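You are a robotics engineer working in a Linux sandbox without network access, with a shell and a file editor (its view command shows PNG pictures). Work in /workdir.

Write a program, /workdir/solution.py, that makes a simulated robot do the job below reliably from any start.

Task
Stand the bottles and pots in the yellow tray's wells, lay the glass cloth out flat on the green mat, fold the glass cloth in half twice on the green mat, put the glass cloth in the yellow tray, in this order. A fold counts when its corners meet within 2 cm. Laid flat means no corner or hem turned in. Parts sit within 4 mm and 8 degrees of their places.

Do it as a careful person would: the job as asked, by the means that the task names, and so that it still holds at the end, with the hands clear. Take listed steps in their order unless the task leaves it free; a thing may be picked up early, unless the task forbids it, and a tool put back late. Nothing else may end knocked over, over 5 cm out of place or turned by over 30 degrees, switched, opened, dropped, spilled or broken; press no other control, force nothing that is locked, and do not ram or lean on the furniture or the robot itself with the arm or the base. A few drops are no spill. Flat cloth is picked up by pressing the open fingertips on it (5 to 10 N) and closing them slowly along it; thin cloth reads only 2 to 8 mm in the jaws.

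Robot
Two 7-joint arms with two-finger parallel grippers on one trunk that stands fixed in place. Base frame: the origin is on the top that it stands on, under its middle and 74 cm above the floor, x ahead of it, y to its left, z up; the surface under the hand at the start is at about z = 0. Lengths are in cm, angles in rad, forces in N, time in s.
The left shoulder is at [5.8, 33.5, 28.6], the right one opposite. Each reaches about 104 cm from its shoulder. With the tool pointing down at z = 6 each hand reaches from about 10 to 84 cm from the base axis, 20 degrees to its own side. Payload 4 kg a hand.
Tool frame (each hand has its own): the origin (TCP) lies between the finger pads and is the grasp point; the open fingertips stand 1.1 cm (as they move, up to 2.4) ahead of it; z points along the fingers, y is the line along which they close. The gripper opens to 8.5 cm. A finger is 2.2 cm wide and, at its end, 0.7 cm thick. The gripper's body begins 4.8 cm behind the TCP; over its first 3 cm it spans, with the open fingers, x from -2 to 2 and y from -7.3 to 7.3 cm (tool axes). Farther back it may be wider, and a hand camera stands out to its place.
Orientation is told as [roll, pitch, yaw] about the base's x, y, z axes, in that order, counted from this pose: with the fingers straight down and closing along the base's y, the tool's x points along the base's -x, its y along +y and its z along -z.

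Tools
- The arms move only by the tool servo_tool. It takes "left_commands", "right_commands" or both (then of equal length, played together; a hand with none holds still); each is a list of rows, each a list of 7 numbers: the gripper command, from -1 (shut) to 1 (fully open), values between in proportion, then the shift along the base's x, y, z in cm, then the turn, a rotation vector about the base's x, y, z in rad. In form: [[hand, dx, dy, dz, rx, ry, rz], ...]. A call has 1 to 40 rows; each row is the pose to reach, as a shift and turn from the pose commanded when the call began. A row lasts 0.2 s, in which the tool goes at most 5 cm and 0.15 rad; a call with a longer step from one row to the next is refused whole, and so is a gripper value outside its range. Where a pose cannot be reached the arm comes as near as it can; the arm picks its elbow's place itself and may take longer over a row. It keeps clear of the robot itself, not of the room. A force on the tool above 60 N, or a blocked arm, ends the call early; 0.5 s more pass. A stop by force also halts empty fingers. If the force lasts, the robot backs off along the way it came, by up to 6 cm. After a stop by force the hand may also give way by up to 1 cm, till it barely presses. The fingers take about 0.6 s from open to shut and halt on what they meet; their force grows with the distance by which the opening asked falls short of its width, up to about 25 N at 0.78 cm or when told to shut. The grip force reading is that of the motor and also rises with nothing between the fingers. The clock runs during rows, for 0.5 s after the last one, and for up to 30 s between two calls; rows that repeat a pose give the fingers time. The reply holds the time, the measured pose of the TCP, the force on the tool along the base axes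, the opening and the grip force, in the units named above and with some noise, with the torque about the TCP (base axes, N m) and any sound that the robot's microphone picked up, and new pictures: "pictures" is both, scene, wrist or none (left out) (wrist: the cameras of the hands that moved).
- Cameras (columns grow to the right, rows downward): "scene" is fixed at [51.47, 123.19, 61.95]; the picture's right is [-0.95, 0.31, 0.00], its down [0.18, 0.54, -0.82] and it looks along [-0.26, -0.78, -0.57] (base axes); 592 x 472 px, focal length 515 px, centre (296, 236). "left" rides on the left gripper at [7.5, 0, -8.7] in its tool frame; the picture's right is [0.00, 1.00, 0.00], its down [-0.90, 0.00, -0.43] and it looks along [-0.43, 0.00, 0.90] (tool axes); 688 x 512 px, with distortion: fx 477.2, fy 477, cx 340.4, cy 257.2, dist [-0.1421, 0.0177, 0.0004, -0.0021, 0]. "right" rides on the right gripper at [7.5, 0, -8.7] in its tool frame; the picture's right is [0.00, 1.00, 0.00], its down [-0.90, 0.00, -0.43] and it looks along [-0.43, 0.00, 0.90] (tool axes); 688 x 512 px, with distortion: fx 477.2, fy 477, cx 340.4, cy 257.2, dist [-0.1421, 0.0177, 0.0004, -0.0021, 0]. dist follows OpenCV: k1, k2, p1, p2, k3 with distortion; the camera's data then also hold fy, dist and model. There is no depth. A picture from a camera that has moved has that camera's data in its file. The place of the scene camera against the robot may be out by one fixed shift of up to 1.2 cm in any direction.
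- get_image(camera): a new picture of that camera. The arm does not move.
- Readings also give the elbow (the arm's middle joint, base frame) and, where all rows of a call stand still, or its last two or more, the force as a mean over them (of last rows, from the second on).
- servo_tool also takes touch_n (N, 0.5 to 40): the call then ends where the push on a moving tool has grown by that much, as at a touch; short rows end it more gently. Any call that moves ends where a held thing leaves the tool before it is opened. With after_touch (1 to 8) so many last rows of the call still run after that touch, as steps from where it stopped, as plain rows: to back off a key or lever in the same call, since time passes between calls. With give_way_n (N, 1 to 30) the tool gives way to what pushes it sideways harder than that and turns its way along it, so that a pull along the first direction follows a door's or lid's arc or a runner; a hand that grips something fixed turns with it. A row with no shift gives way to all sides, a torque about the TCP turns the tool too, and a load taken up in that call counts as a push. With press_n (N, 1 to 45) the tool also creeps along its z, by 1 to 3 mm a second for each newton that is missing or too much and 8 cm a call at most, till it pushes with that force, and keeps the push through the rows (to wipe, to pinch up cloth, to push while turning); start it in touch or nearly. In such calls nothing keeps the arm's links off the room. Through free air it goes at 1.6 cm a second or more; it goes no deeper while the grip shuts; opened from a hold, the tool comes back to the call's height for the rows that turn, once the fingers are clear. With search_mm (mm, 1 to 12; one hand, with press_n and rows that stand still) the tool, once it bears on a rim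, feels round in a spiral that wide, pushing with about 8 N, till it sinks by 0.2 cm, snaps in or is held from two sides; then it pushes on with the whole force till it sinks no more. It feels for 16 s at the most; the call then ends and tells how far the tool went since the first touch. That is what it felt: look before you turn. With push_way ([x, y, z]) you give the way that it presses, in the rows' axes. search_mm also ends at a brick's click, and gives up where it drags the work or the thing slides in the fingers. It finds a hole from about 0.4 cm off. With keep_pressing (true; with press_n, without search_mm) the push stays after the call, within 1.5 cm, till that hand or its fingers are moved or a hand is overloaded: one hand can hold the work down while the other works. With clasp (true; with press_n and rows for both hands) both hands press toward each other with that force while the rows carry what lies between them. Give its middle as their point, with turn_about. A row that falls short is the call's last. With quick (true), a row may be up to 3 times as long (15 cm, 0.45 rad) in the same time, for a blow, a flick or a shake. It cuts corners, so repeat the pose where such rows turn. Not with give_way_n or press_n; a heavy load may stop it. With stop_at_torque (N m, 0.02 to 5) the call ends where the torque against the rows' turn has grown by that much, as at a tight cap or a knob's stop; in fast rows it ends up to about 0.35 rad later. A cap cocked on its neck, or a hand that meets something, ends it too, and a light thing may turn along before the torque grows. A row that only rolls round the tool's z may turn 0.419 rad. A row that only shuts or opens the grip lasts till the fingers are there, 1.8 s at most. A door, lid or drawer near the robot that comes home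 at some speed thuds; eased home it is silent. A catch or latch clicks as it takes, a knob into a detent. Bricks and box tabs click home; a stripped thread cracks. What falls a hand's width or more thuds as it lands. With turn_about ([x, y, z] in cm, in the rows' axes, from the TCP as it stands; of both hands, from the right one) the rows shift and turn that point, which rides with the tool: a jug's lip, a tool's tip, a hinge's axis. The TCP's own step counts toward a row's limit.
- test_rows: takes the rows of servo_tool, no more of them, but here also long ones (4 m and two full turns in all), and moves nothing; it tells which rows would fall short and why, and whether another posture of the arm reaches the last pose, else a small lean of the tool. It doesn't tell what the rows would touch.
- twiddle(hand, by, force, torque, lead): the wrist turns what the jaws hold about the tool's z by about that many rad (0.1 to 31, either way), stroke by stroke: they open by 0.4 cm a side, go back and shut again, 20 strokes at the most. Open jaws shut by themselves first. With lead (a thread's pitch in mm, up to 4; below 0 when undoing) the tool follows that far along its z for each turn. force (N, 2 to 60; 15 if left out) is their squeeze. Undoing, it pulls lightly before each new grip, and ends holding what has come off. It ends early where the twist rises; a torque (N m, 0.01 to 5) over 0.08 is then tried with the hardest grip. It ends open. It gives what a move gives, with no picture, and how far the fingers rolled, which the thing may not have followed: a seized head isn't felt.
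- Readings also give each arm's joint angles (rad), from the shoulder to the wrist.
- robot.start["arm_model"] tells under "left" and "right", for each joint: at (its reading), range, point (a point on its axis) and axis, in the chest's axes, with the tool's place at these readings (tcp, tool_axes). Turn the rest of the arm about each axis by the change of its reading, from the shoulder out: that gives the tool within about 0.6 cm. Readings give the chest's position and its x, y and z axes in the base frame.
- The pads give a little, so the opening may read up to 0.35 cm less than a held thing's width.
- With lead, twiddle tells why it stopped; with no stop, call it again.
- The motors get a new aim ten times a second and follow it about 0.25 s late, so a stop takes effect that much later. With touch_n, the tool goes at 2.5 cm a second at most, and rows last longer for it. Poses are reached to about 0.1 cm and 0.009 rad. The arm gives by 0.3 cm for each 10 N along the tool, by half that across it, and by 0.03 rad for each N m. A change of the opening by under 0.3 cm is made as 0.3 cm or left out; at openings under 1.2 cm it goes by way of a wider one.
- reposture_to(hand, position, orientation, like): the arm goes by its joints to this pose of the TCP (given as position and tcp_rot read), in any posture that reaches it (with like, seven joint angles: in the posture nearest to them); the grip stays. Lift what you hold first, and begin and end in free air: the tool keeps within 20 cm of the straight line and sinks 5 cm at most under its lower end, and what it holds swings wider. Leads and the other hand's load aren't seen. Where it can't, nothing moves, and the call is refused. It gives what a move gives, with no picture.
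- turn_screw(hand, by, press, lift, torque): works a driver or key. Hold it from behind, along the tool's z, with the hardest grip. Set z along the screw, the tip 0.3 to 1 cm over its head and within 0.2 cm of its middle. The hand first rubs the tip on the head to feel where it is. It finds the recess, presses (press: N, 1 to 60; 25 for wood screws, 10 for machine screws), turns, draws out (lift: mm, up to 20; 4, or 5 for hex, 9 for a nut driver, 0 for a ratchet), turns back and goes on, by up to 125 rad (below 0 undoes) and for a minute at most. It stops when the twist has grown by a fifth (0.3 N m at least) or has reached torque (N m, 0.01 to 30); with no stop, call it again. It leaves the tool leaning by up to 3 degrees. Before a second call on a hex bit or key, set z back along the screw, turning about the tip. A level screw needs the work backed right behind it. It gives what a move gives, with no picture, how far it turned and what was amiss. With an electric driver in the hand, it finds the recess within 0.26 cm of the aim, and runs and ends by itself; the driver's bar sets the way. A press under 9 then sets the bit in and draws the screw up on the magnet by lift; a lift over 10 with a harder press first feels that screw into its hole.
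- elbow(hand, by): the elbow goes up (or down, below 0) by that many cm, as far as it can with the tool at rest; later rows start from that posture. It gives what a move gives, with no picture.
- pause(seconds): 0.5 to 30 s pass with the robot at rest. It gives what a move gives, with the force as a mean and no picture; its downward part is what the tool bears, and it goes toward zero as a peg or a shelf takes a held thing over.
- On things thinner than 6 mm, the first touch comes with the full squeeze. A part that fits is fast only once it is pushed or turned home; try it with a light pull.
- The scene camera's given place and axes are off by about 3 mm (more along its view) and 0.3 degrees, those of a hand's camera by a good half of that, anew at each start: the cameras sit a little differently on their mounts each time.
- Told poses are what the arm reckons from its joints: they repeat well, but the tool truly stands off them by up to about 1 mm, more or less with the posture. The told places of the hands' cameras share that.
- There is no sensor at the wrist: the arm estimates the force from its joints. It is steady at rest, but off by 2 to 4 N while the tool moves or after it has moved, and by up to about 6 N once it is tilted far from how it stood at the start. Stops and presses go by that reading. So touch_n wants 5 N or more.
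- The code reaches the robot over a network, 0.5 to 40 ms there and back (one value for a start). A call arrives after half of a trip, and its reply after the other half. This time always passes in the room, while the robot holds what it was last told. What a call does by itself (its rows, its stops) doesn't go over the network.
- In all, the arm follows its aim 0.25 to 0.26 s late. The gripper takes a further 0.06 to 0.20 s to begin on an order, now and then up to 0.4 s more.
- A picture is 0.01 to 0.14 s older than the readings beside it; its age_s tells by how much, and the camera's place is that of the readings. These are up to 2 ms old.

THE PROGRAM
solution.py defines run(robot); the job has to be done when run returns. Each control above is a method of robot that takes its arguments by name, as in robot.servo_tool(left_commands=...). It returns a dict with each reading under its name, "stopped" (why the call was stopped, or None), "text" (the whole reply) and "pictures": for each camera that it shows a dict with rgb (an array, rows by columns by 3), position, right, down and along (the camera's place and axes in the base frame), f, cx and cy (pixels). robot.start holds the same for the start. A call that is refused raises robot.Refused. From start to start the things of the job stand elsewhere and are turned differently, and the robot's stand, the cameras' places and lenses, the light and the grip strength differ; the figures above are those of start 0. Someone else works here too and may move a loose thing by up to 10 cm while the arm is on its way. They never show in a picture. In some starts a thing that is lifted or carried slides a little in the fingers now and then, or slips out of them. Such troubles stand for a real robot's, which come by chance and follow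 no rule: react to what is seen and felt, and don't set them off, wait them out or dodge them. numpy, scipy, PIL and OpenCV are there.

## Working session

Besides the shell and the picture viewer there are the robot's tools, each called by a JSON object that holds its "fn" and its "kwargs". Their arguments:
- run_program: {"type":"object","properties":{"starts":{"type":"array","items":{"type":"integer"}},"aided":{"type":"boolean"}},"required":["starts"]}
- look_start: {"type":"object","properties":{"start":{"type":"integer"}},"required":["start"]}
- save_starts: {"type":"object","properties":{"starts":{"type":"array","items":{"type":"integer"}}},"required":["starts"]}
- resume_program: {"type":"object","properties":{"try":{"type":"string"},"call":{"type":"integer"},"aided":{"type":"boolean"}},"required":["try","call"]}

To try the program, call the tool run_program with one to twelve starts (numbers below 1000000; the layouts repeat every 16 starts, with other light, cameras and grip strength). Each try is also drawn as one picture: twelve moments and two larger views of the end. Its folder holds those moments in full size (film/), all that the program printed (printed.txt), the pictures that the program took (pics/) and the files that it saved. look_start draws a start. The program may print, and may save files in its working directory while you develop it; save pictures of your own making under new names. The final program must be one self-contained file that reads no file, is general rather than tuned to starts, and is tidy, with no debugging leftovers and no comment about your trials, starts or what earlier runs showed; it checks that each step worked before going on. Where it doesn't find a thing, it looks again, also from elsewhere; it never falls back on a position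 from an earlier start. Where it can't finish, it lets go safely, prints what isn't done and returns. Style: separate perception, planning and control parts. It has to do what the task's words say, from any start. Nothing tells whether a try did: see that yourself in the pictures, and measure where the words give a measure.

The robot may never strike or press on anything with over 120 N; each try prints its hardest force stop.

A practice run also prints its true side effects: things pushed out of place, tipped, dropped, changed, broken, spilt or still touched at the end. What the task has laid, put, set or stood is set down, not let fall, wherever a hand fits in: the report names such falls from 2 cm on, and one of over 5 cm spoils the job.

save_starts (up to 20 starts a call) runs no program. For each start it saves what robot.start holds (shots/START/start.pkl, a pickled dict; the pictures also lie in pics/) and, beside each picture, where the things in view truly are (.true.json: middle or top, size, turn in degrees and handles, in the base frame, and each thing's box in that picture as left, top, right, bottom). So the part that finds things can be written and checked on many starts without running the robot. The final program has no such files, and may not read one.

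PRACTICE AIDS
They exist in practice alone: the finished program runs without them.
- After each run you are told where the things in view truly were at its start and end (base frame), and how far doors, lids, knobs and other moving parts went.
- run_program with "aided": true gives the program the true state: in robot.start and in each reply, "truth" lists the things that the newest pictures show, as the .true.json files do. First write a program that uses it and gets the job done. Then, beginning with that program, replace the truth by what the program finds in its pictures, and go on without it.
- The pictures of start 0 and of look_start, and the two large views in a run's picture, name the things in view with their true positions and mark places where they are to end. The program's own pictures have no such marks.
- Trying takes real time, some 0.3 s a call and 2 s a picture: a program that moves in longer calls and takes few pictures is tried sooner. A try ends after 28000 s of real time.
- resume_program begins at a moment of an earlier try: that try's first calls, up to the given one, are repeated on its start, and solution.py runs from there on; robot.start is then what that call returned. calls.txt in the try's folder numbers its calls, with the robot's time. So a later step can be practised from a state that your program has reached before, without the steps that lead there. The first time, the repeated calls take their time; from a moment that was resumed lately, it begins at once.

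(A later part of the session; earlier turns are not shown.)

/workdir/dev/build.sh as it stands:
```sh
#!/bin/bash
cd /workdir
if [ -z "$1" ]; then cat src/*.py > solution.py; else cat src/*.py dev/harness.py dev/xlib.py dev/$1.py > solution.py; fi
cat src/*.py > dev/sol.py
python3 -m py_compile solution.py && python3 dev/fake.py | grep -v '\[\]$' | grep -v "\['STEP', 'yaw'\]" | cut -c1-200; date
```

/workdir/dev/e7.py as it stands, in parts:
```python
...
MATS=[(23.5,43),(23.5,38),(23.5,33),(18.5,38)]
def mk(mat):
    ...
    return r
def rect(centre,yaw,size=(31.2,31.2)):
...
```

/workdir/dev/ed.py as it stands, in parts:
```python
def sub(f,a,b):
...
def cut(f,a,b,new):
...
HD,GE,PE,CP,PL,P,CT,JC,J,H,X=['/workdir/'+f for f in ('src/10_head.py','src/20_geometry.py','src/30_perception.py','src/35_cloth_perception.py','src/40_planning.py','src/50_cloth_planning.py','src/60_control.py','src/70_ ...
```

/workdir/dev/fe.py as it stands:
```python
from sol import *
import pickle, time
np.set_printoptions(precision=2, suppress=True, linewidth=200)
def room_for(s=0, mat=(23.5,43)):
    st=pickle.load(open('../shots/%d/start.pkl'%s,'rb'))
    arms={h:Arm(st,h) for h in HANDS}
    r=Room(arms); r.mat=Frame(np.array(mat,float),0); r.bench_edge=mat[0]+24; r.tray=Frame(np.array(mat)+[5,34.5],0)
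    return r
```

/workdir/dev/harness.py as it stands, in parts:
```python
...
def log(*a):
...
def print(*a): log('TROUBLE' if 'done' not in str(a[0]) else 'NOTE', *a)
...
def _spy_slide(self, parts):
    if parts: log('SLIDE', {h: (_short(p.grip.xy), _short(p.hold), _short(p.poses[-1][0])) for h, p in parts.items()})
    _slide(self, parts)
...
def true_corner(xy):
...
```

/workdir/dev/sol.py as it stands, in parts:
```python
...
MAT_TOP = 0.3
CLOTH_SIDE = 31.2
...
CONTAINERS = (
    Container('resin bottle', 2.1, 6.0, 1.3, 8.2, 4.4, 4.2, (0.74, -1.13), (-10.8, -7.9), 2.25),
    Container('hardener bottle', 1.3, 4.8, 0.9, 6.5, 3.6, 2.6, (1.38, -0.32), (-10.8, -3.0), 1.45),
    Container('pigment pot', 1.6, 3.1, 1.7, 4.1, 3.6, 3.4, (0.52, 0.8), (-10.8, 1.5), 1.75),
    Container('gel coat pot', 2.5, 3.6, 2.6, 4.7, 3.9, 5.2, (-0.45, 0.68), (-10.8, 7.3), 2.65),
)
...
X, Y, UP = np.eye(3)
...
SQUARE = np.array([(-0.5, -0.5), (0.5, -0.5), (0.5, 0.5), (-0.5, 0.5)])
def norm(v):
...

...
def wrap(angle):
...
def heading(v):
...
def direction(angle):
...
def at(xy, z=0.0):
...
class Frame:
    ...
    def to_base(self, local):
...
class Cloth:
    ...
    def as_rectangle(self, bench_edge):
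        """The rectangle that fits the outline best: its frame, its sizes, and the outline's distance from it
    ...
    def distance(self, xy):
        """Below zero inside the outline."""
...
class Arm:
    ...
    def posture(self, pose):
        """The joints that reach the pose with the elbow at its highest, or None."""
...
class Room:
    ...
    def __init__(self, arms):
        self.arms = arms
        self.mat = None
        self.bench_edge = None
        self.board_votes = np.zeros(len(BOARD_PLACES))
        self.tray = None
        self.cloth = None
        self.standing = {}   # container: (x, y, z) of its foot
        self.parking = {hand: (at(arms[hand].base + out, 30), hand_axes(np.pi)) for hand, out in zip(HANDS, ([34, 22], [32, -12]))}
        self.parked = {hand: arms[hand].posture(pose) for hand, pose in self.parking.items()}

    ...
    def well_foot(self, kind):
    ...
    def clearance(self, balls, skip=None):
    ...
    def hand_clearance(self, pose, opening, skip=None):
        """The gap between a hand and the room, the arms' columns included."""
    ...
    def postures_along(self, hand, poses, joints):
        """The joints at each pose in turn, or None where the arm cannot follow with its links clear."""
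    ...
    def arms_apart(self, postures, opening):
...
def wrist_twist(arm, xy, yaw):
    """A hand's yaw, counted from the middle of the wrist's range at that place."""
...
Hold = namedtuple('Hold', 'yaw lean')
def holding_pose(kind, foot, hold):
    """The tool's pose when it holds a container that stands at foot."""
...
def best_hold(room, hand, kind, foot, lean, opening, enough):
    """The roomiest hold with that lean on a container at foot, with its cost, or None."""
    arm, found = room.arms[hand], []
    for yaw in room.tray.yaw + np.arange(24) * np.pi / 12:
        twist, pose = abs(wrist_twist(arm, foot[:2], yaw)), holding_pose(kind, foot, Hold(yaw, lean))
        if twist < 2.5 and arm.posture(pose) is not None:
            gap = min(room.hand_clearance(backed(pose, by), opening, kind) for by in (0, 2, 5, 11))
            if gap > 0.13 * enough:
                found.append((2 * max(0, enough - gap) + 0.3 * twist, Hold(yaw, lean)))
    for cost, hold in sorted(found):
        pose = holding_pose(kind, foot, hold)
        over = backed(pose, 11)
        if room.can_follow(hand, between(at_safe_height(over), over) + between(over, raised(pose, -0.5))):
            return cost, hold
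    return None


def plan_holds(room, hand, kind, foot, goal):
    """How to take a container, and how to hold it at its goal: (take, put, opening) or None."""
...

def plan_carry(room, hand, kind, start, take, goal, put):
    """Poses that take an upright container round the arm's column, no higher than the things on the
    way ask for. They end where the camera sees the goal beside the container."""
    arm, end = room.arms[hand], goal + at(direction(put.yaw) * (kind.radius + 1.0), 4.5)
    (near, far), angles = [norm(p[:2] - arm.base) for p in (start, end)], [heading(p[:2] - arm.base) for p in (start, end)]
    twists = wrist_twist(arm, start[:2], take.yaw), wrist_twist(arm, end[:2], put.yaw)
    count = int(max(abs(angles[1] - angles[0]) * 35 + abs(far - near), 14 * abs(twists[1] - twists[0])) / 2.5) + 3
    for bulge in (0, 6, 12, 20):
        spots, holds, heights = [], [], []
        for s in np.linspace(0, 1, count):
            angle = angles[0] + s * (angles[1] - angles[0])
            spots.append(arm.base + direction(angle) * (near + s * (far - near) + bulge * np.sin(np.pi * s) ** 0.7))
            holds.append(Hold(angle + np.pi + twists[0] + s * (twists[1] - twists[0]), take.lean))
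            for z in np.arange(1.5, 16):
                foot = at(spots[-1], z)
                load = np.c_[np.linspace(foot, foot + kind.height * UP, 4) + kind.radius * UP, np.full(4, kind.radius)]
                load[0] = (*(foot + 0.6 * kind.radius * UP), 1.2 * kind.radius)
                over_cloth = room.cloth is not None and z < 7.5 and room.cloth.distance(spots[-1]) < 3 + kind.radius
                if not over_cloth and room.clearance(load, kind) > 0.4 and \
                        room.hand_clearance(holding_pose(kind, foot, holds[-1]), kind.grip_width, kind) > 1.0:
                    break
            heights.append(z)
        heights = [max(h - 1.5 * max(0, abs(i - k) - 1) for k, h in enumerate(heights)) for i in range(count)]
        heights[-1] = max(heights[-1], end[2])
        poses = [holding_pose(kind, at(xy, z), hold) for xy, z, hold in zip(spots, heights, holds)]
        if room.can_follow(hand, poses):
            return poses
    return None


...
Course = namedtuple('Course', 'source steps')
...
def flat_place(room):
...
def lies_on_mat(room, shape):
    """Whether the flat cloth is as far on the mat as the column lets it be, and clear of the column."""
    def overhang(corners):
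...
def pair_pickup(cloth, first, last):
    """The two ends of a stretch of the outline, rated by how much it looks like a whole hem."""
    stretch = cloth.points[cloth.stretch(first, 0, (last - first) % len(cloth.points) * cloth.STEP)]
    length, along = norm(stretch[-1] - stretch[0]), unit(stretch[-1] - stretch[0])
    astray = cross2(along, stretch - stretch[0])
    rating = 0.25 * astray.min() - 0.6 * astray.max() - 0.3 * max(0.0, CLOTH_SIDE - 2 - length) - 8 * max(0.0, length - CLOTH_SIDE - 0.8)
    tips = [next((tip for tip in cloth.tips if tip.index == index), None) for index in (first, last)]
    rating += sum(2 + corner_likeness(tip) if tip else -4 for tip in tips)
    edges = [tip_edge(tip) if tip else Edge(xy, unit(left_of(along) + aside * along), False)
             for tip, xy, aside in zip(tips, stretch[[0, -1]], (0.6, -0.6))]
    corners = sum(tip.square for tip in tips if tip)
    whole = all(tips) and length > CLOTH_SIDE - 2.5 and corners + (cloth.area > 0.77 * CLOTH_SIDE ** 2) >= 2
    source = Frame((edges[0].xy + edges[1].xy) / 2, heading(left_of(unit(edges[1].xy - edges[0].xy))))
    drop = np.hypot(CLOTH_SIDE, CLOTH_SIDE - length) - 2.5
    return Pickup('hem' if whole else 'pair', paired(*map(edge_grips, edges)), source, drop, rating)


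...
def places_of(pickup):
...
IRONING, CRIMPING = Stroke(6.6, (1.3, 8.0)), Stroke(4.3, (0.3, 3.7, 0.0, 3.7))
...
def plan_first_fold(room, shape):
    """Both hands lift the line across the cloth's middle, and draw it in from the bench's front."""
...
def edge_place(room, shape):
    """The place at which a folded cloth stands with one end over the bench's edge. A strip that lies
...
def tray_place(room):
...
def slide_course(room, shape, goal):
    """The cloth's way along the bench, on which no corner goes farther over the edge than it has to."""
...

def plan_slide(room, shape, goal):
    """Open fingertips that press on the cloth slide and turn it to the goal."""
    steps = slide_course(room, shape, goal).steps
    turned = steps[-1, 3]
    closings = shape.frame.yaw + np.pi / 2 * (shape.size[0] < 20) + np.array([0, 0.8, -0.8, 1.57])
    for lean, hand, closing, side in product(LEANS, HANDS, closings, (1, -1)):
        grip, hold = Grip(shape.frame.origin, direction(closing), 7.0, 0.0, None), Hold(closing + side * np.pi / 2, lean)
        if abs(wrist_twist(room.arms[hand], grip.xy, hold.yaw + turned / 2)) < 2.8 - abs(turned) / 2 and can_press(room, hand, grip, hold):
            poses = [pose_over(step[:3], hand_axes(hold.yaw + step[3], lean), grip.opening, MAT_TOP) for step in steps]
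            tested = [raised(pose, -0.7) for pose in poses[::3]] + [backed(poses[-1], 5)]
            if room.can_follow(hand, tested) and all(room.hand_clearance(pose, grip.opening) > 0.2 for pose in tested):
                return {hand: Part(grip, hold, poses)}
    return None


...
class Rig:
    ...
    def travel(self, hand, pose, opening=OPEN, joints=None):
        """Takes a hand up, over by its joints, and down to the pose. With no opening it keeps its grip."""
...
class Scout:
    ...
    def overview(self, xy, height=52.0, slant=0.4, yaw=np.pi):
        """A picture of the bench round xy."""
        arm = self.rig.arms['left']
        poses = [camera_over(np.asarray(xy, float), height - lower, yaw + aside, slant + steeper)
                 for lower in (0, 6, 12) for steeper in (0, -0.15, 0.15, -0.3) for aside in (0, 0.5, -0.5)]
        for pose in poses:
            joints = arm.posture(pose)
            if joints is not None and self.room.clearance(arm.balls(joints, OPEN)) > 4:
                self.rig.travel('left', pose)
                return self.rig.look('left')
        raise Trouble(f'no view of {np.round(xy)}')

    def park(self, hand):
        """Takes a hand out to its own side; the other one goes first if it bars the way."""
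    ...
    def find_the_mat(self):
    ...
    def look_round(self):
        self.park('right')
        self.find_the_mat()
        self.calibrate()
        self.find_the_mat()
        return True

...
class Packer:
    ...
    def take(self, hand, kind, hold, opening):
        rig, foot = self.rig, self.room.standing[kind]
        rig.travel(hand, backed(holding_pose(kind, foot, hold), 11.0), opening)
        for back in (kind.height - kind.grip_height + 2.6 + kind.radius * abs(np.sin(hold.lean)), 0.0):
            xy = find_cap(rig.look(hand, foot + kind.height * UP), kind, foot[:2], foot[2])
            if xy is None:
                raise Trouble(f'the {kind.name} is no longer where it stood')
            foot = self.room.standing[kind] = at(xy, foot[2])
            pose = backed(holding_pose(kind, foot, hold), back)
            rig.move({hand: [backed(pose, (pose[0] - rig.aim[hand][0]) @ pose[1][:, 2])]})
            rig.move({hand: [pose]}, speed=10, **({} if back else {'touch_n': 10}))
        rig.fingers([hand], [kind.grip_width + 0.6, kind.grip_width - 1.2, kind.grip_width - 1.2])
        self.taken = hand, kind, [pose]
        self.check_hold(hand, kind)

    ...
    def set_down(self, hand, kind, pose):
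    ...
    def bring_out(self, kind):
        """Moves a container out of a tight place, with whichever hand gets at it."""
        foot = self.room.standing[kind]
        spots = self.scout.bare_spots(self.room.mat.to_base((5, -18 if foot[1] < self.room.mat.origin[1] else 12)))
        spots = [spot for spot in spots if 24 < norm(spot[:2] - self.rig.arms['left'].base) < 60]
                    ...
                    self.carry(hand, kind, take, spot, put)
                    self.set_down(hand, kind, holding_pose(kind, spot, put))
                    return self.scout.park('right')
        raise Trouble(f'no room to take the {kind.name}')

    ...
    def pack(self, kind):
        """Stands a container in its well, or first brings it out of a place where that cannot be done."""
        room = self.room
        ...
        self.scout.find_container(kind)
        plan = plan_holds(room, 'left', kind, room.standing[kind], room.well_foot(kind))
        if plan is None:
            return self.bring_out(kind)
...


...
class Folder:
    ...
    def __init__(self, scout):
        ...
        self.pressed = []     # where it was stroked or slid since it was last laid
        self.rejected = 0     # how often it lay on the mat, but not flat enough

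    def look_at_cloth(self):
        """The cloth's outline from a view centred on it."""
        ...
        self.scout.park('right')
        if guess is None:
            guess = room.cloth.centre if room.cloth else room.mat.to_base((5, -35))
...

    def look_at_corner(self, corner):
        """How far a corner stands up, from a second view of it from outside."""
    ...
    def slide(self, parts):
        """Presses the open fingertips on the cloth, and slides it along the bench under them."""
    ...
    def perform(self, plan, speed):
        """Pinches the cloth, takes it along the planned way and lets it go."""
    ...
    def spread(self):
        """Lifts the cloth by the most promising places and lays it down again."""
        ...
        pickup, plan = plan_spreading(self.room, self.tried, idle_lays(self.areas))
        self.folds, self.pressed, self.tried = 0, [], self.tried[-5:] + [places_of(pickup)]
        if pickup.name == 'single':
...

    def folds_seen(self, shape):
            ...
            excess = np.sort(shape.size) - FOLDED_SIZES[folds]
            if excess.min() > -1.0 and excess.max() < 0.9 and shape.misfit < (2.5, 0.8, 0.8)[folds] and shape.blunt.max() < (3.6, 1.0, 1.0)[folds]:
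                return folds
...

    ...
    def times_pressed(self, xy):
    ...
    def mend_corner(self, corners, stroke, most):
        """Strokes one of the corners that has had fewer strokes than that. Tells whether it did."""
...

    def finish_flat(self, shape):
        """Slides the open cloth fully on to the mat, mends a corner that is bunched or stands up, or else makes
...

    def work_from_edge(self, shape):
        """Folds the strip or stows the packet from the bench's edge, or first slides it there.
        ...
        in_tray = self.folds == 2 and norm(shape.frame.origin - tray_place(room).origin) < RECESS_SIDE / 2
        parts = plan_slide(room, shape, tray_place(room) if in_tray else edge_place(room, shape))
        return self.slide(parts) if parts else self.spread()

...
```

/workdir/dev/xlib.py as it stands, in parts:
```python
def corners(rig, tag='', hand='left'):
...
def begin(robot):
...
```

```bash
cd /workdir/dev; cat ed.py; cat e15.py; cat xlib.py | head -60; cat x27.py; cat e7.py | head -40
```

```text
def sub(f,a,b):
    s=open(f).read(); assert s.count(a)>=1,(f,a); open(f,'w').write(s.replace(a,b,1))
def cut(f,a,b,new):
    s=open(f).read(); i=s.index(a); j=s.index(b,i) if b else len(s); open(f,'w').write(s[:i]+new+s[j:])
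HD,GE,PE,CP,PL,P,CT,JC,J,H,X=['/workdir/'+f for f in ('src/10_head.py','src/20_geometry.py','src/30_perception.py','src/35_cloth_perception.py','src/40_planning.py','src/50_cloth_planning.py','src/60_control.py','src/70_job_containers.py','src/80_job_cloth.py','dev/harness.py','dev/xlib.py')]
from e7 import *
import sol,sys,json,glob
for s in map(int,sys.argv[1:]):
    T={}
    for f in glob.glob('../shots/%d/pics/*.true.json'%s):
        j=json.load(open(f))
        for t in (j if isinstance(j,list) else j['things']): T[t['name']+('_top' if 'top' in t else '')]=t
    mat={1:(23.5,38),5:(23.5,38),8:(23.5,33),10:(18.5,38)}.get(s,(23.5,43)); r=mk(mat); r.standing={}
    for k in CONTAINERS:
        if k.name in T: r.standing[k]=at(T[k.name]['centre'][:2])
    out=[]
    for k in list(r.standing):
        p=plan_holds(r,'left',k,r.standing[k],r.well_foot(k)); out.append('%s %s %s'%(k.name[:4],r.standing[k][:2],p and '%.2f'%p[0].lean)); r.standing[k]=r.well_foot(k)
    print(s,out,flush=True)
def corners(rig, tag='', hand='left'):
    rig.look(hand)
    c = np.array(truth('glass cloth')['own_corners'])
    log('SNAP', 'v%d' % _S['k'], tag or '-', rig.opening(hand), ' '.join('(%.1f,%.1f,%.1f)' % tuple(p) for p in c))
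    return c
def scene(rig, tag):
    cv2.imwrite('scene_%s.png' % tag, rig.robot.get_image(camera='scene')['pictures']['scene']['rgb'][..., ::-1])
def do_cloth(folder, n, strict=False):
    if strict: folder.spread = lambda cloth: 1 / 0
    for k in range(n):
        try:
            if folder.advance(): log('DONE'); return
        except Trouble as e:
            log('TROUBLE', e)
    folder.look_at_cloth()
def variant(n, name='q'):
    import random
    try:
        p = '/workdir/dev/queue_' + name
        k = len(open(p).read()); open(p, 'a').write('x'); log('NOTE queue', k)
    except Exception as e:
        k = random.SystemRandom().randrange(n); log('NOTE random', k, e)
    return k % n
def side_camera(rig, xy=(36, 5), yaw=np.pi / 2, z=12):
    axes = np.column_stack([UP, np.cross(at(direction(yaw)), UP), at(direction(yaw))])
    rig.travel('right', (at(xy, z), axes))
def state(rig, tag, hand='right'):
    rig.look(hand); c = np.array(truth('glass cloth')['own_corners'])
    log('SNAP', 'v%d' % _S['k'], tag, '%.2f' % rig.opening('left'), 'gap %.1f' % gaps()[0][-1], ' '.join('(%.1f,%.1f,%.1f)' % tuple(p) for p in c))
def filmed(f, every):
    follow = f.follow
    def g(paths, speed):
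        n = len(next(iter(paths.values())))
        marks = sorted(set([int(round(s * n)) for s in every] + [0, n]))
        for a, b in zip(marks, marks[1:]):
            follow({h: p[a:b] for h, p in paths.items()}, speed); state(f.rig, 'way%d' % b)
    f.follow = g
def tb(rig, tag, T, hand='right'):
    rig.look(hand); c = np.array(truth('glass cloth')['own_corners']); B = [i for i in range(4) if i not in T]
    log('SNAP', 'v%d' % _S['k'], tag, 'gap %.1f' % gaps()[0][-1], 'T-B', c[T].mean(0) - c[B].mean(0), 'pairs %.1f %.1f' % (norm(c[T[0]] - c[T[1]]), norm(c[B[0]] - c[B[1]])), ' '.join('(%.1f,%.1f,%.1f)' % tuple(p) for p in c))
MATS = {0: (23.5, 43), 1: (23.5, 38), 5: (23.5, 38), 8: (23.5, 33), 10: (18.5, 38)}
def begin(robot):
    scout = resumed(robot, MATS.get(START % 16, (23.5, 43)), (0, 0.1, -0.1)); f = Folder(scout)
    return f, f.rig, f.room
def cs(): return np.array(truth('glass cloth')['own_corners'])
def both(rig, tag): state(rig, tag, 'left'); state(rig, tag, 'right')
def watcher(rig, xy=(52, 13), a=2.05, z=6):
    rig.travel('right', (at(xy, z), np.column_stack([UP, np.cross(at(direction(a)), UP), at(direction(a))])))
def aimed(u, elevation, side=1):
    """fingers along heading u and down by elevation; camera to the left (side 1) or right of u"""
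    z = at(direction(u) * np.cos(elevation), -np.sin(elevation)); x = side * at(left_of(direction(u)))
    return np.column_stack([x, np.cross(z, x), z])
def tips_at(spot, axes, opening=0.0): return np.asarray(spot, float) - fingertip_reach(opening) * axes[:, 2], axes
def slerp(a, b, s): return Rotation.from_rotvec(s * turn_between(a, b)).as_matrix() @ a
def swivel(f, pivot, press_at, closing, angle, opening=6.0, force=4):
    rig, room = f.rig, f.room
    _, grip, hold = min(pinch_holds(room, 'left', [Grip(press_at, closing, opening, 0.0, None)]), key=lambda o: o[0] + abs(wrist_twist(room.arms['left'], press_at, o[2].yaw + angle / 2)) * 0.1)
    down = pinching_pose(room, grip, hold)
    rig.travel('left', raised(down, 4), opening); rig.try_move({'left': [raised(down, 0.6)]}, speed=5, touch_n=8)
    p, a = rig.aim['left']; c = at(pivot, p[2])
def run(robot):
    try:
        f, rig, room = begin(robot); f.expected = np.array([29., 36.])
        do_cloth(f, 10, False)
    except Exception: log(_tb.format_exc())
from fe import *
MATS=[(23.5,43),(23.5,38),(23.5,33),(18.5,38)]
def mk(mat):
    r=room_for(0,mat)
    r.board_votes[[i for i, p in enumerate(BOARD_PLACES) if abs(p.origin[0] + 26.1) < .3 and p.origin[1] == 2 and p.yaw == 0][0]] = 1
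    for k in CONTAINERS: r.standing[k]=r.well_foot(k)
    return r
def rect(centre,yaw,size=(31.2,31.2)):
    c=Frame(np.array(centre,float),yaw).to_base(np.array(size)/2*[(-1,-1),(1,-1),(1,1),(-1,1)])
    b=np.vstack([np.linspace(c[i],c[(i+1)%4],200,endpoint=False) for i in range(4)])
    return Cloth(b,np.ones(len(b),bool),None)
def show(name,plan,t):
    if not plan: print('  ',name,'NONE %.1fs'%(time.time()-t)); return
    print('  ',name,plan[1].origin,'%.2f'%plan[1].yaw,{h[0]:'%s c%.2f lean%.2f end%s'%(p.grip.xy,heading(p.grip.closing),p.hold.lean,p.poses[-1][1][:2,2]) for h,p in plan[0].items()},'%.1fs'%(time.time()-t))
if __name__=='__main__':
  for mat in MATS:
    r=mk(mat); print(mat)
    r.cloth=c=rect((30,mat[1]-35),0.3); t=time.time(); p=plan_spreading(r,hem_pickups(c)); show('hem',p,t)
    r.cloth=c=rect(p[1].to_base((15.6,0)),0.05); t=time.time(); p2=plan_spreading(r,hem_pickups(c)); show('again',p2,t)
    t=time.time(); p=plan_first_fold(r,c.as_rectangle(r.bench_edge)); show('f1',p,t)
    if not p: continue
    r.cloth=c=rect(p[1].to_base((6.6,0)),0.03,(15.8,31.4)); t=time.time(); p=plan_second_fold(r,c.as_rectangle(r.bench_edge),-direction(p[1].yaw)); show('f2',p,t)
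    if not p: continue
    r.cloth=c=rect(p[1].to_base((6,0)),0.03,(15.8,15.9)); t=time.time(); p=plan_stow(r,c.as_rectangle(r.bench_edge),-direction(p[1].yaw)); show('stow',p,t)
```

```bash
cd /workdir/dev; cat > /tmp/p.py <<'EOF'
from ed import *
sub(P,'''    return overhang(shape.corners) < overhang(flat_place(room).to_base(CLOTH_SIDE * SQUARE)) + 1.5 \\
        and room.cloth.distance(room.arms['left'].base) > 5.3
''','''    home = flat_place(room)
    return overhang(shape.corners) < overhang(home.to_base(CLOTH_SIDE * SQUARE)) + 1.5 \\
        and (room.cloth.distance(room.arms['left'].base) > 5.0 or norm(shape.frame.origin - home.origin) < 0.7)
''')
sub(P,'''    corners = sum(tip.square for tip in tips if tip)
    whole = all(tips) and length > CLOTH_SIDE - 2.5 and corners + (cloth.area > 0.77 * CLOTH_SIDE ** 2) >= 2
''','''    corners, openness = sum(tip.square for tip in tips if tip), np.digitize(cloth.area / CLOTH_SIDE ** 2, (0.77, 0.93))
    whole = all(tips) and length > CLOTH_SIDE - (2.5, 2.5, 4.5)[openness] and corners + openness >= 2
''')
sub(P,'''def plan_slide(room, shape, goal):
    """Open fingertips that press on the cloth slide and turn it to the goal."""
    steps = slide_course(room, shape, goal).steps
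    turned = steps[-1, 3]
''','''def brush_course(room, shape, corner):
    """Turns a corner of the flat cloth to the front and slides it out over the bench's edge, where what
    is tucked under falls open; the edge strokes it flat on the way back."""
    start, home = shape.frame, flat_place(room).origin
    ahead, aside = np.sign(corner - start.origin)
    turned = -aside * np.pi / 2 * (ahead < 0) - start.yaw
    out = max(room.bench_edge + 6 - CLOTH_SIDE / 2, room.arms['left'].base[0] + 28), home[1] - 2
    keys = [(*start.origin, MAT_TOP, 0), (*out, MAT_TOP, 0), (*out, MAT_TOP, turned), (*home, MAT_TOP, turned)]
    return Course(start, np.vstack([np.linspace(a, b, rows) for a, b, rows in zip(keys, keys[1:], (8, 18, 10))]))


def plan_slide(room, shape, course):
    """Open fingertips that press on the cloth slide and turn it along a course."""
    steps, turned = course.steps, course.steps[-1, 3]
''')
cut(J,'    def finish_flat(self','    def work_from_edge','''    def move_flat(self, shape, course, most):
        """Slides the flat cloth, if it has had fewer slides than that. Tells whether it did."""
        parts = self.times_pressed(flat_place(self.room).origin) < most and plan_slide(self.room, shape, course)
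        if parts:
            self.pressed.append(flat_place(self.room).origin)
            self.slide(parts)
        return bool(parts)

    def mend_flat(self, shape):
        """Irons a corner that is bunched, brushes it over the bench's edge if that does not help, or slides
        the cloth fully on to the mat. Tells whether it did any of these."""
        room, worst = self.room, np.argmax(shape.blunt)
        if self.mend_corner(shape.corners[shape.blunt > 0.85], IRONING, 1):
            return True
        if shape.blunt[worst] > 1.2 and self.brushes < 3 and self.move_flat(shape, brush_course(room, shape, shape.corners[worst]), 4):
            self.pressed, self.brushes = [], self.brushes + 1
            return True
        return not lies_on_mat(room, shape) and self.move_flat(shape, slide_course(room, shape, flat_place(room)), 3)

    def finish_flat(self, shape):
        """Mends the open cloth, or makes the first fold if it lies flat enough on the mat, or else lays it anew.
        What many lays have not improved passes more easily."""
        room = self.room
        if self.mend_flat(shape):
            return None
        if lies_on_mat(room, shape) and shape.blunt.max() < 1.6:
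            rises = np.array([self.look_at_corner(corner) for corner in shape.corners])
            flaws = np.maximum(rises, 0) + np.maximum(shape.blunt, 0.35)
            if self.mend_corner(shape.corners[flaws > 0.95], CRIMPING, 2):
                return None
            plan = max(shape.misfit, *flaws) < 1.15 + 0.1 * max(0, self.rejected - 2) and plan_first_fold(room, shape)
            if plan:
                self.folds = 1
                return self.perform(plan, 9)
            self.rejected += 1
        return self.spread()

''')
sub(J,"plan_slide(room, shape, tray_place(room) if in_tray else edge_place(room, shape))","plan_slide(room, shape, slide_course(room, shape, tray_place(room) if in_tray else edge_place(room, shape)))")
sub(J,"        self.rejected = 0 ","        self.brushes = 0      # how often it went over the bench's edge since then\n        self.rejected = 0 ")
sub(J,"self.folds, self.pressed, self.tried = 0, [], self.tried[-5:] + [places_of(pickup)]","self.folds, self.brushes, self.pressed, self.tried = 0, 0, [], self.tried[-5:] + [places_of(pickup)]")
sub(J,"shape.misfit < (2.5, 0.8, 0.8)[folds] and shape.blunt.max() < (3.6, 1.0, 1.0)[folds]","shape.misfit < (3.2, 0.8, 0.8)[folds] and shape.blunt.max() < (4.2, 1.0, 1.0)[folds]")
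sub(J,"        self.scout.park('right')\n        if guess","        if guess")
sub(JC,"        arm = self.rig.arms['left']\n        poses = [camera_over","        self.park('right')\n        arm = self.rig.arms['left']\n        poses = [camera_over")
sub(JC,"        self.park('right')\n        self.find_the_mat()\n","        self.find_the_mat()\n")
sub(JC,'''                    self.set_down(hand, kind, holding_pose(kind, spot, put))
                    return self.scout.park('right')
''','''                    return self.set_down(hand, kind, holding_pose(kind, spot, put))
''')
sub(H,"log('SLIDE', {","log('SLIDE', 'brush' if len(next(iter(parts.values())).poses) == 36 else '', {")
EOF
PYTHONPATH=.:$PYTHONPATH python3 /tmp/p.py; grep -n "slide\|SLIDE" lg2.py; cat > e18.py <<'EOF'
from e7 import *
for mat in MATS:
    r=mk(mat); home=flat_place(r)
    for off in ((0,0),(-3,4),(4,-4)):
        r.cloth=c=rect(home.origin+off,0.05); sh=c.as_rectangle(r.bench_edge); out=[]
        for k in sh.corners:
            t=time.time(); p=plan_slide(r,sh,brush_course(r,sh,k)); out.append(p and '%s %s %.1fs'%(list(p),np.round(list(p.values())[0].hold,2),time.time()-t))
        print(mat,off,out)
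EOF
./build.sh t_full.py; python3 e18.py
```

```text
36:        elif b.startswith('SLIDE'): out.append('slide')
unused: ['aimed', 'begin', 'both', 'do_cloth', 'drag', 'filmed', 'fold2_watch', 'level_axes', 'pinch_corner', 'press_corner', 'rel', 'scene', 'shake', 'side_camera', 'slerp', 'swivel', 'tips_at', 'var
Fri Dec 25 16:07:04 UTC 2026
(23.5, 43) (0, 0) ["['left'] [ 2.42 -0.25] 0.1s", "['left'] [-1.52 -0.25] 0.1s", "['left'] [-1.52 -0.25] 0.1s", "['left'] [-1.52 -0.25] 0.1s"]
(23.5, 43) (-3, 4) ["['left'] [ 2.42 -0.25] 0.2s", "['left'] [-1.52 -0.25] 0.1s", "['left'] [-1.52 -0.25] 0.1s", "['left'] [-1.52 -0.25] 0.1s"]
(23.5, 43) (4, -4) ["['left'] [ 1.62 -0.25] 0.4s", "['left'] [-1.52 -0.25] 0.6s", "['left'] [-1.52 -0.25] 0.6s", "['left'] [2.42 0.  ] 0.2s"]
(23.5, 38) (0, 0) ["['left'] [ 2.42 -0.25] 0.1s", "['left'] [ 2.42 -0.25] 0.1s", "['left'] [ 2.42 -0.25] 0.1s", "['left'] [-2.32 -0.25] 0.2s"]
(23.5, 38) (-3, 4) ["['left'] [ 2.42 -0.25] 0.1s", "['left'] [ 2.42 -0.25] 0.1s", "['left'] [ 2.42 -0.25] 0.1s", "['left'] [-2.32 -0.25] 0.2s"]
(23.5, 38) (4, -4) ["['left'] [ 1.62 -0.25] 0.4s", "['left'] [-1.52 -0.25] 0.8s", "['left'] [-1.52 -0.25] 0.6s", "['left'] [-1.52 -0.25] 0.4s"]
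(23.5, 33) (0, 0) ["['left'] [ 2.42 -0.25] 0.1s", "['left'] [ 2.42 -0.25] 0.1s", "['left'] [ 2.42 -0.25] 0.2s", "['left'] [-2.32 -0.25] 0.3s"]
(23.5, 33) (-3, 4) ["['left'] [ 2.42 -0.25] 0.2s", "['left'] [ 2.42 -0.25] 0.1s", "['left'] [ 2.42 -0.25] 0.1s", "['left'] [-2.32 -0.25] 0.2s"]
(23.5, 33) (4, -4) ["['right'] [1.62 0.  ] 0.4s", "['right'] [1.62 0.  ] 0.5s", "['right'] [1.62 0.  ] 0.5s", "['right'] [-1.52  0.  ] 0.5s"]
(18.5, 38) (0, 0) ["['left'] [ 2.42 -0.25] 0.1s", "['left'] [ 2.42 -0.25] 0.1s", "['left'] [ 2.42 -0.25] 0.1s", "['left'] [-2.32 -0.25] 0.2s"]
(18.5, 38) (-3, 4) ["['left'] [ 3.19 -0.25] 0.2s", "['left'] [-2.32 -0.25] 0.1s", "['left'] [-2.32 -0.25] 0.1s", "['left'] [-2.32 -0.25] 0.1s"]
(18.5, 38) (4, -4) ["['left'] [ 1.62 -0.25] 0.4s", "['left'] [-1.52 -0.25] 0.8s", "['left'] [-1.52 -0.25] 0.8s", "['left'] [-1.52 -0.25] 0.5s"]cat: dev/t_full.py.py: No such file or directory
```

```bash
cd /workdir/dev; cat > /tmp/p.py <<'EOF'
from ed import *
cut(PL,'def plan_carry(room',None,'''def carrying_height(room, kind, xy, hold):
    """The least height at which a held container passes a place with room to spare, or else the roomiest
    one; and the room that it lacks there."""
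    over_cloth = room.cloth is not None and room.cloth.distance(xy) < 3 + kind.radius
    lacks = {}
    for z in np.arange(7.5 if over_cloth else 1.5, 16):
        foot = at(xy, z)
        load = np.c_[np.linspace(foot, foot + kind.height * UP, 4) + kind.radius * UP, np.full(4, kind.radius)]
        load[0] = (*(foot + 0.6 * kind.radius * UP), 1.2 * kind.radius)
        lacks[z] = max(0.4 - room.clearance(load, kind), 1.0 - room.hand_clearance(holding_pose(kind, foot, hold), kind.grip_width, kind))
        if lacks[z] < 0:
            break
    return min(lacks.items(), key=lambda item: item[1] + 0.03 * item[0] * (item[1] > 0))


def plan_carry(room, hand, kind, start, take, goal, put):
    """Poses that take an upright container round the arm's column, no higher than the things on the
    way ask for. They end where the camera sees the goal beside the container."""
    arm, end = room.arms[hand], goal + at(direction(put.yaw) * (kind.radius + 1.0), 4.5)
    (near, far), angles = [norm(p[:2] - arm.base) for p in (start, end)], [heading(p[:2] - arm.base) for p in (start, end)]
    twists = wrist_twist(arm, start[:2], take.yaw), wrist_twist(arm, end[:2], put.yaw)
    shares = np.linspace(0, 1, int(max(abs(angles[1] - angles[0]) * 35 + abs(far - near), 14 * abs(twists[1] - twists[0])) / 2.5) + 3)
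    headings = angles[0] + shares * (angles[1] - angles[0])
    holds = [Hold(yaw, take.lean) for yaw in headings + np.pi + twists[0] + shares * (twists[1] - twists[0])]
    for bulge in (0, 6, 12, -6, -12, 20):
        spots = arm.base + (direction(headings) * (near + shares * (far - near) + bulge * np.abs(np.sin(np.pi * shares)) ** 0.7)).T
        heights, lacks = zip(*(carrying_height(room, kind, xy, hold) for xy, hold in zip(spots, holds)))
        if max(lacks) > 0.75:
            continue
        heights = [max(z - 1.5 * max(0, abs(i - k) - 1) for k, z in enumerate(heights)) for i in range(len(shares))]
        heights[-1] = max(heights[-1], end[2])
        poses = [holding_pose(kind, at(xy, z), hold) for xy, z, hold in zip(spots, heights, holds)]
        postures = room.postures_along(hand, poses, arm.posture(poses[0]))
        if postures and all(room.arms_apart({**room.parked, hand: joints}, kind.grip_width) > 3 for joints in postures[::2]):
            return poses
    return None


''')
sub(PL,"                found.append((2 * max(0, enough - gap) + 0.3 * twist, Hold(yaw, lean)))",
"""                repeats = sum(norm(xy - foot[:2]) < 2 and old.lean == lean and abs(wrap(old.yaw - yaw)) < 0.4 for xy, old in room.failed_holds)
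                found.append((2 * max(0, enough - gap) + 0.3 * twist + 1.5 * max(0, repeats - 1), Hold(yaw, lean)))""")
sub(PL,"        self.parking = {","        self.failed_holds = []   # (place, hold) of the takes after which a container did not arrive\n        self.parking = {")
sub(JC,"        rig, foot = self.rig, self.room.standing[kind]\n        rig.travel(","        rig, foot = self.rig, self.room.standing[kind]\n        self.room.failed_holds.append((foot[:2], hold))\n        rig.travel(")
sub(PL,"self.failed_holds = []   # (place, hold) of the takes after which a container did not arrive","self.tried_holds = []   # (place, hold) of each attempt to take a container")
sub(PL,"room.failed_holds","room.tried_holds"); sub(JC,"room.failed_holds","room.tried_holds")
sub(PL,'''    """The roomiest hold with that lean on a container at foot, with its cost, or None."""''','''    """The roomiest hold with that lean on a container at foot, with its cost, or None. One that has
    been tried there again and again counts for less."""''')
sub(JC,"        plan = plan_holds(room, 'left', kind, room.standing[kind], room.well_foot(kind))\n        if plan is None:","        plan = self.attempts[kind] % 5 and plan_holds(room, 'left', kind, room.standing[kind], room.well_foot(kind))\n        if not plan:")
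sub(JC,'''"""Stands a container in its well, or first brings it out of a place where that cannot be done."""''','''"""Stands a container in its well, or first brings it out of a place from which that cannot be
        done or keeps failing."""''')
EOF
PYTHONPATH=.:$PYTHONPATH python3 /tmp/p.py; ./build.sh t_full; cat > e19.py <<'EOF'
from e7 import *
r=mk((23.5,43)); k=CONTAINERS[0]; r.cloth=rect((28,3),0.3,(20,14)); r.standing[k]=at((-4.69,13.79))
for spot in (at((31.56,27.96),.3),at((36,25),.3)):
    t=time.time(); p=plan_holds(r,'right',k,r.standing[k],spot); print(p,time.time()-t)
    if p:
        way=plan_carry(r,'right',k,r.standing[k],p[0],spot,p[1]); print(np.array([w[0] for w in way])[::2].round(1).tolist())
way=plan_carry(r,'right',k,r.standing[k],Hold(.53,.25),at((31.56,27.96),.3),Hold(4.19,.25)); print(way and np.array([w[0] for w in way])[::2].round(1).tolist())
EOF
python3 e19.py; (timeout 500 python3 e15.py 0 1 2 3 4 5 6 7 > /tmp/a.txt &  timeout 500 python3 e15.py 8 9 10 11 12 13 14 15 > /tmp/b.txt; wait); cat /tmp/a.txt /tmp/b.txt
```

```text
unused: ['aimed', 'begin', 'both', 'do_cloth', 'drag', 'filmed', 'fold2_watch', 'level_axes', 'pinch_corner', 'press_corner', 'rel', 'scene', 'shake', 'side_camera', 'slerp', 'swivel', 'tips_at', 'var
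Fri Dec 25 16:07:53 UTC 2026
(Hold(yaw=np.float64(0.5235987755982988), lean=0.25), Hold(yaw=np.float64(4.1887902047863905), lean=0.25), 7.2) 6.595695734024048
[[-4.4, 13.9, 7.0], [-0.6, 13.4, 8.0], [3.0, 13.9, 7.0], [6.5, 14.8, 7.0], [10.3, 16.1, 7.0], [14.4, 17.8, 7.0], [18.8, 19.8, 7.0], [23.9, 22.0, 7.0], [29.9, 25.0, 10.3]]
(Hold(yaw=np.float64(0.5235987755982988), lean=0.25), Hold(yaw=np.float64(4.1887902047863905), lean=0.25), 7.2) 7.797189712524414
[[-4.4, 13.9, 7.0], [-0.4, 13.3, 8.0], [3.5, 13.7, 7.0], [7.3, 14.3, 7.0], [11.3, 15.3, 7.0], [15.5, 16.4, 7.0], [20.1, 17.7, 7.0], [25.2, 19.2, 7.0], [30.9, 20.8, 7.0]]
[[-4.4, 13.9, 7.0], [-0.6, 13.4, 8.0], [3.0, 13.9, 7.0], [6.5, 14.8, 7.0], [10.3, 16.1, 7.0], [14.4, 17.8, 7.0], [18.8, 19.8, 7.0], [23.9, 22.0, 7.0], [29.9, 25.0, 10.3]]
0 ['resi [ 4.3 13.6] -0.45', 'hard [ 0.7 56.9] 0.00', 'pigm [11.6 15.8] -0.25', 'gel  [ 5.5 73.2] 0.00']
1 ['resi [14.8  6.8] 0.00', 'hard [ 5.7 73.2] 0.00', 'pigm [15.4  0.3] 0.00', 'gel  [ 3.6 65.6] 0.00']
2 ['resi [13.8  9.3] 0.00', 'hard [ 3.1 69.5] 0.00', 'pigm [7.8 8.1] -0.25', 'gel  [ 1.6 77.3] 0.00']
3 ['resi [ 8.4 17.4] -0.45', 'hard [ 8.4 80.3] 0.00', 'pigm [7.2 8.8] -0.25', 'gel  [ 6.5 71.9] 0.00']
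4 ['resi [20.3  8. ] 0.00', 'hard [ 9.9 84.8] 0.00', 'pigm [14.9 17.2] -0.25', 'gel  [ 1.2 88.1] 0.00']
5 ['resi [16.9 12.1] -0.25', 'hard [ 8.8 62.7] 0.00', 'pigm [ 7.8 10.8] -0.25', 'gel  [ 6.8 78.8] 0.00']
6 ['resi [ 7.4 14. ] -0.25', 'hard [ 6.4 67.8] 0.00', 'pigm [17.8  3.7] 0.00', 'gel  [ 1.9 78.7] 0.00']
7 ['resi [16.3 11.8] -0.25', 'hard [ 5.5 68.1] 0.00', 'pigm [8.4 2.5] -0.25', 'gel  [-1.5 75. ] 0.00']
8 ['resi [11.9  6.4] 0.00', 'hard [ 2.3 62.8] 0.00', 'pigm [11.1 -7.1] 0.00', 'gel  [ 3.3 73.3] 0.00']
9 ['resi [19.7 11. ] 0.00', 'hard [ 4.2 72.3] 0.00', 'pigm [13.6  3. ] 0.00', 'gel  [-2.3 85.7] 0.00']
10 ['resi [ 5.9 11.5] -0.45', 'hard [ 2.1 68.6] 0.00', 'pigm [ 8.2 -1.4] -0.45', 'gel  [ 0.6 76.5] 0.00']
11 ['resi [ 2.2 13. ] -0.80', 'hard [ 2.  65.3] 0.00', 'pigm [17.8 -5.2] 0.00', 'gel  [ 8.  75.4] 0.00']
12 ['resi [16.7  8.4] 0.00', 'hard [10.3 73.5] 0.00', 'pigm [ 9.  11.5] -0.25', 'gel  [ 2.8 74.5] 0.00']
13 ['resi [13.1  1.8] 0.00', 'hard [-1.5 76.4] 0.00', 'pigm [ 5.7 10.4] -0.45', 'gel  [ 6.5 83.9] 0.00']
14 ['resi [13.  12.8] -0.25', 'hard [ 0.9 73.7] 0.00', 'pigm [20.1  7.9] 0.00', 'gel  [ 8.  71.8] 0.00']
15 ['resi [18.2  7.1] 0.00', 'hard [ 9.  68.1] 0.00', 'pigm [ 1.6 20.5] -0.60', 'gel  [ 0.6 81.5] 0.00']
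```

```bash
cd /workdir/dev; cat > e20.py <<'EOF'
from e7 import *
import sys,json,glob
rng=np.random.default_rng(int(sys.argv[1]))
for n in range(int(sys.argv[2])):
    s=int(rng.integers(16)); T={}
    for f in glob.glob('../shots/%d/pics/*.true.json'%s):
        j=json.load(open(f))
        for t in (j if isinstance(j,list) else j['things']): T[t['name']+('_top' if 'top' in t else '')]=t
    mat={1:(23.5,38),5:(23.5,38),8:(23.5,33),10:(18.5,38)}.get(s,(23.5,43)); r=mk(mat); r.standing={k:at(T[k.name]['centre'][:2]) for k in CONTAINERS if k.name in T}
    k=CONTAINERS[0]; xy=r.standing[k][:2]+rng.uniform(5,10)*direction(rng.uniform(0,7))
    load=np.c_[np.linspace(at(xy,k.radius),at(xy,k.height),4),np.full(4,k.radius)]
    if r.clearance(load,k)<1 or norm(xy-r.arms['left'].base)<8.5: continue
    for o in CONTAINERS[1:]: r.standing[o]=r.well_foot(o)
    r.standing[k]=at(xy); t=time.time(); how='left'
    p=plan_holds(r,'left',k,r.standing[k],r.well_foot(k))
    for hand in ('right','left'):
        if not p: how='out '+hand; p=plan_holds(r,hand,k,r.standing[k],at(r.mat.to_base((8,-15)),.3))
    print(s,xy.round(1),how if p else 'NONE',p and p[0].lean,'%.0fs'%(time.time()-t),flush=True)
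EOF
mkdir -p /tmp/mc; cp sol.py fe.py e7.py e20.py util.py /tmp/mc/ 2>/dev/null; (nohup python3 e20.py 1 150 > /tmp/mc1.txt 2>&1 &) ; sleep 3
cat > x31.py <<'EOF'
def run(robot):
    try:
        f, rig, room = begin(robot); f.expected = np.array([27., 36.])
        for i in (0, 3, 1, 0, 3, 3):
            shape = f.look_at_cloth().as_rectangle(room.bench_edge)
            log('NOTE', [true_corner(c) for c in shape.corners])
            i = np.argmax(shape.blunt) if shape.blunt.max() > 1.0 else i
            parts = plan_slide(room, shape, brush_course(room, shape, shape.corners[i]))
            log('NOTE brush', i, bool(parts))
            if parts: f.slide(parts)
        shape = f.look_at_cloth().as_rectangle(room.bench_edge)
        log('NOTE', [true_corner(c) for c in shape.corners])
    except Exception: log(_tb.format_exc())
EOF
./build.sh x31; cat /tmp/mc1.txt
```

```text
unused: ['aimed', 'both', 'do_cloth', 'drag', 'filmed', 'fold2_watch', 'level_axes', 'pinch_corner', 'press_corner', 'rel', 'scene', 'shake', 'side_camera', 'slerp', 'swivel', 'tips_at', 'variant', 'w
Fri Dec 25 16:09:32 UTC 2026
7 [21.5 20.1] left -0.25 1s
8 [ 6.3 14.4] left -0.25 1s
```

{"fn": "resume_program", "kwargs": {"try": "068_start42", "call": 272, "aided": true}}

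```text
start 42: the program ran to its end; ended at 692 s after 69 calls; force stops 0; side effects: none; picture: runs/069_start42/film.png
truly, at the start (base frame, cm): resin bottle middle [5.9, 11.5, 4.1], turned -166.0 degrees; hardener bottle middle [2.1, 68.6, 3.3], turned -91.0 degrees; pigment pot middle [8.2, -1.4, 2.1], turned -117.0 degrees; gel coat pot middle [0.6, 76.5, 2.4], turned 42.0 degrees; glass cloth middle [26.4, 0.5, 2.3], its own corners [[24.6, -4.8, 0.5], [25.6, 6.6, 0.1], [19.8, 4.3, 3.9], [36.8, -10.2, 0.1]], 24% lying open; green mat top [18.5, 38.0, 0.3], turned -90.0 degrees; yellow tray top [27.1, 72.5, 0.4], turned -90.0 degrees; yellow tray middle [23.5, 72.5, 1.2], turned 90.0 degrees; shackle pack middle [23.5, -20.0, 0.8], turned 5.0 degrees
truly, at the end (base frame, cm): resin bottle middle [12.8, 64.9, 4.5], turned -93.0 degrees; hardener bottle middle [12.9, 69.8, 3.7], turned -105.0 degrees; pigment pot middle [13.0, 74.3, 2.5], turned -28.0 degrees; gel coat pot middle [13.2, 80.2, 2.8], turned 27.0 degrees; glass cloth middle [28.2, 36.3, 0.7], its own corners [[40.6, 20.2, 0.3], [43.3, 41.2, -2.9], [20.4, 56.4, 0.4], [10.5, 27.4, 0.6]], 84% lying open; green mat top [18.5, 38.0, 0.3], turned -90.0 degrees; yellow tray top [27.3, 72.4, 0.4], turned -91.0 degrees; brown mailer right front ear middle [35.4, -39.6, 0.2], turned to -0.0 degrees (shut 90.0, open 0.0); brown mailer front wall middle [35.5, -51.0, 0.2], turned to 0.0 degrees (shut 90.0, open 0.0); brown mailer middle [27.0, -51.0, 0.2], turned 90.0 degrees; brown mailer right outer wall middle [27.0, -38.5, 0.2], turned to -0.0 degrees (shut 90.0, open 0.0); brown mailer right wall top middle [27.0, -35.0, 0.2], turned to 0.0 degrees (shut 90.0, open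 0.0); brown mailer right inner wall middle [27.0, -31.6, 0.2], turned to 0.0 degrees (shut 90.0, open 0.0); brown mailer left front ear middle [35.4, -62.4, 0.2], turned to -0.0 degrees (shut 90.0, open 0.0); brown mailer right back ear middle [18.6, -39.6, 0.2], turned to 0.0 degrees (shut 90.0, open 0.0); brown mailer back wall middle [18.4, -51.0, 0.2], turned to -0.0 degrees (shut 90.0, open 0.0)
truly, parts that move: brown mailer right inner wall turns from 90 (shut) to 0 (open) degrees: 0 at the start, 0 to 0 on the way, 0 at the end; brown mailer right front ear turns from 90 (shut) to 0 (open) degrees: -0 at the start, -0 to -0 on the way, -0 at the end; brown mailer front wall turns from 90 (shut) to 0 (open) degrees: 0 at the start, 0 to 0 on the way, 0 at the end; brown mailer right outer wall turns from 90 (shut) to 0 (open) degrees: -0 at the start, -0 to -0 on the way, -0 at the end; brown mailer right wall top turns from 90 (shut) to 0 (open) degrees: 0 at the start, 0 to 0 on the way, 0 at the end; brown mailer left front ear turns from 90 (shut) to 0 (open) degrees: -0 at the start, -0 to -0 on the way, -0 at the end; brown mailer right back ear turns from 90 (shut) to 0 (open) degrees: 0 at the start, 0 to 0 on the way, 0 at the end; brown mailer back wall turns from 90 (shut) to 0 (open) degrees: -0 at the start, -0 to -0 on the way, -0 at the end
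```

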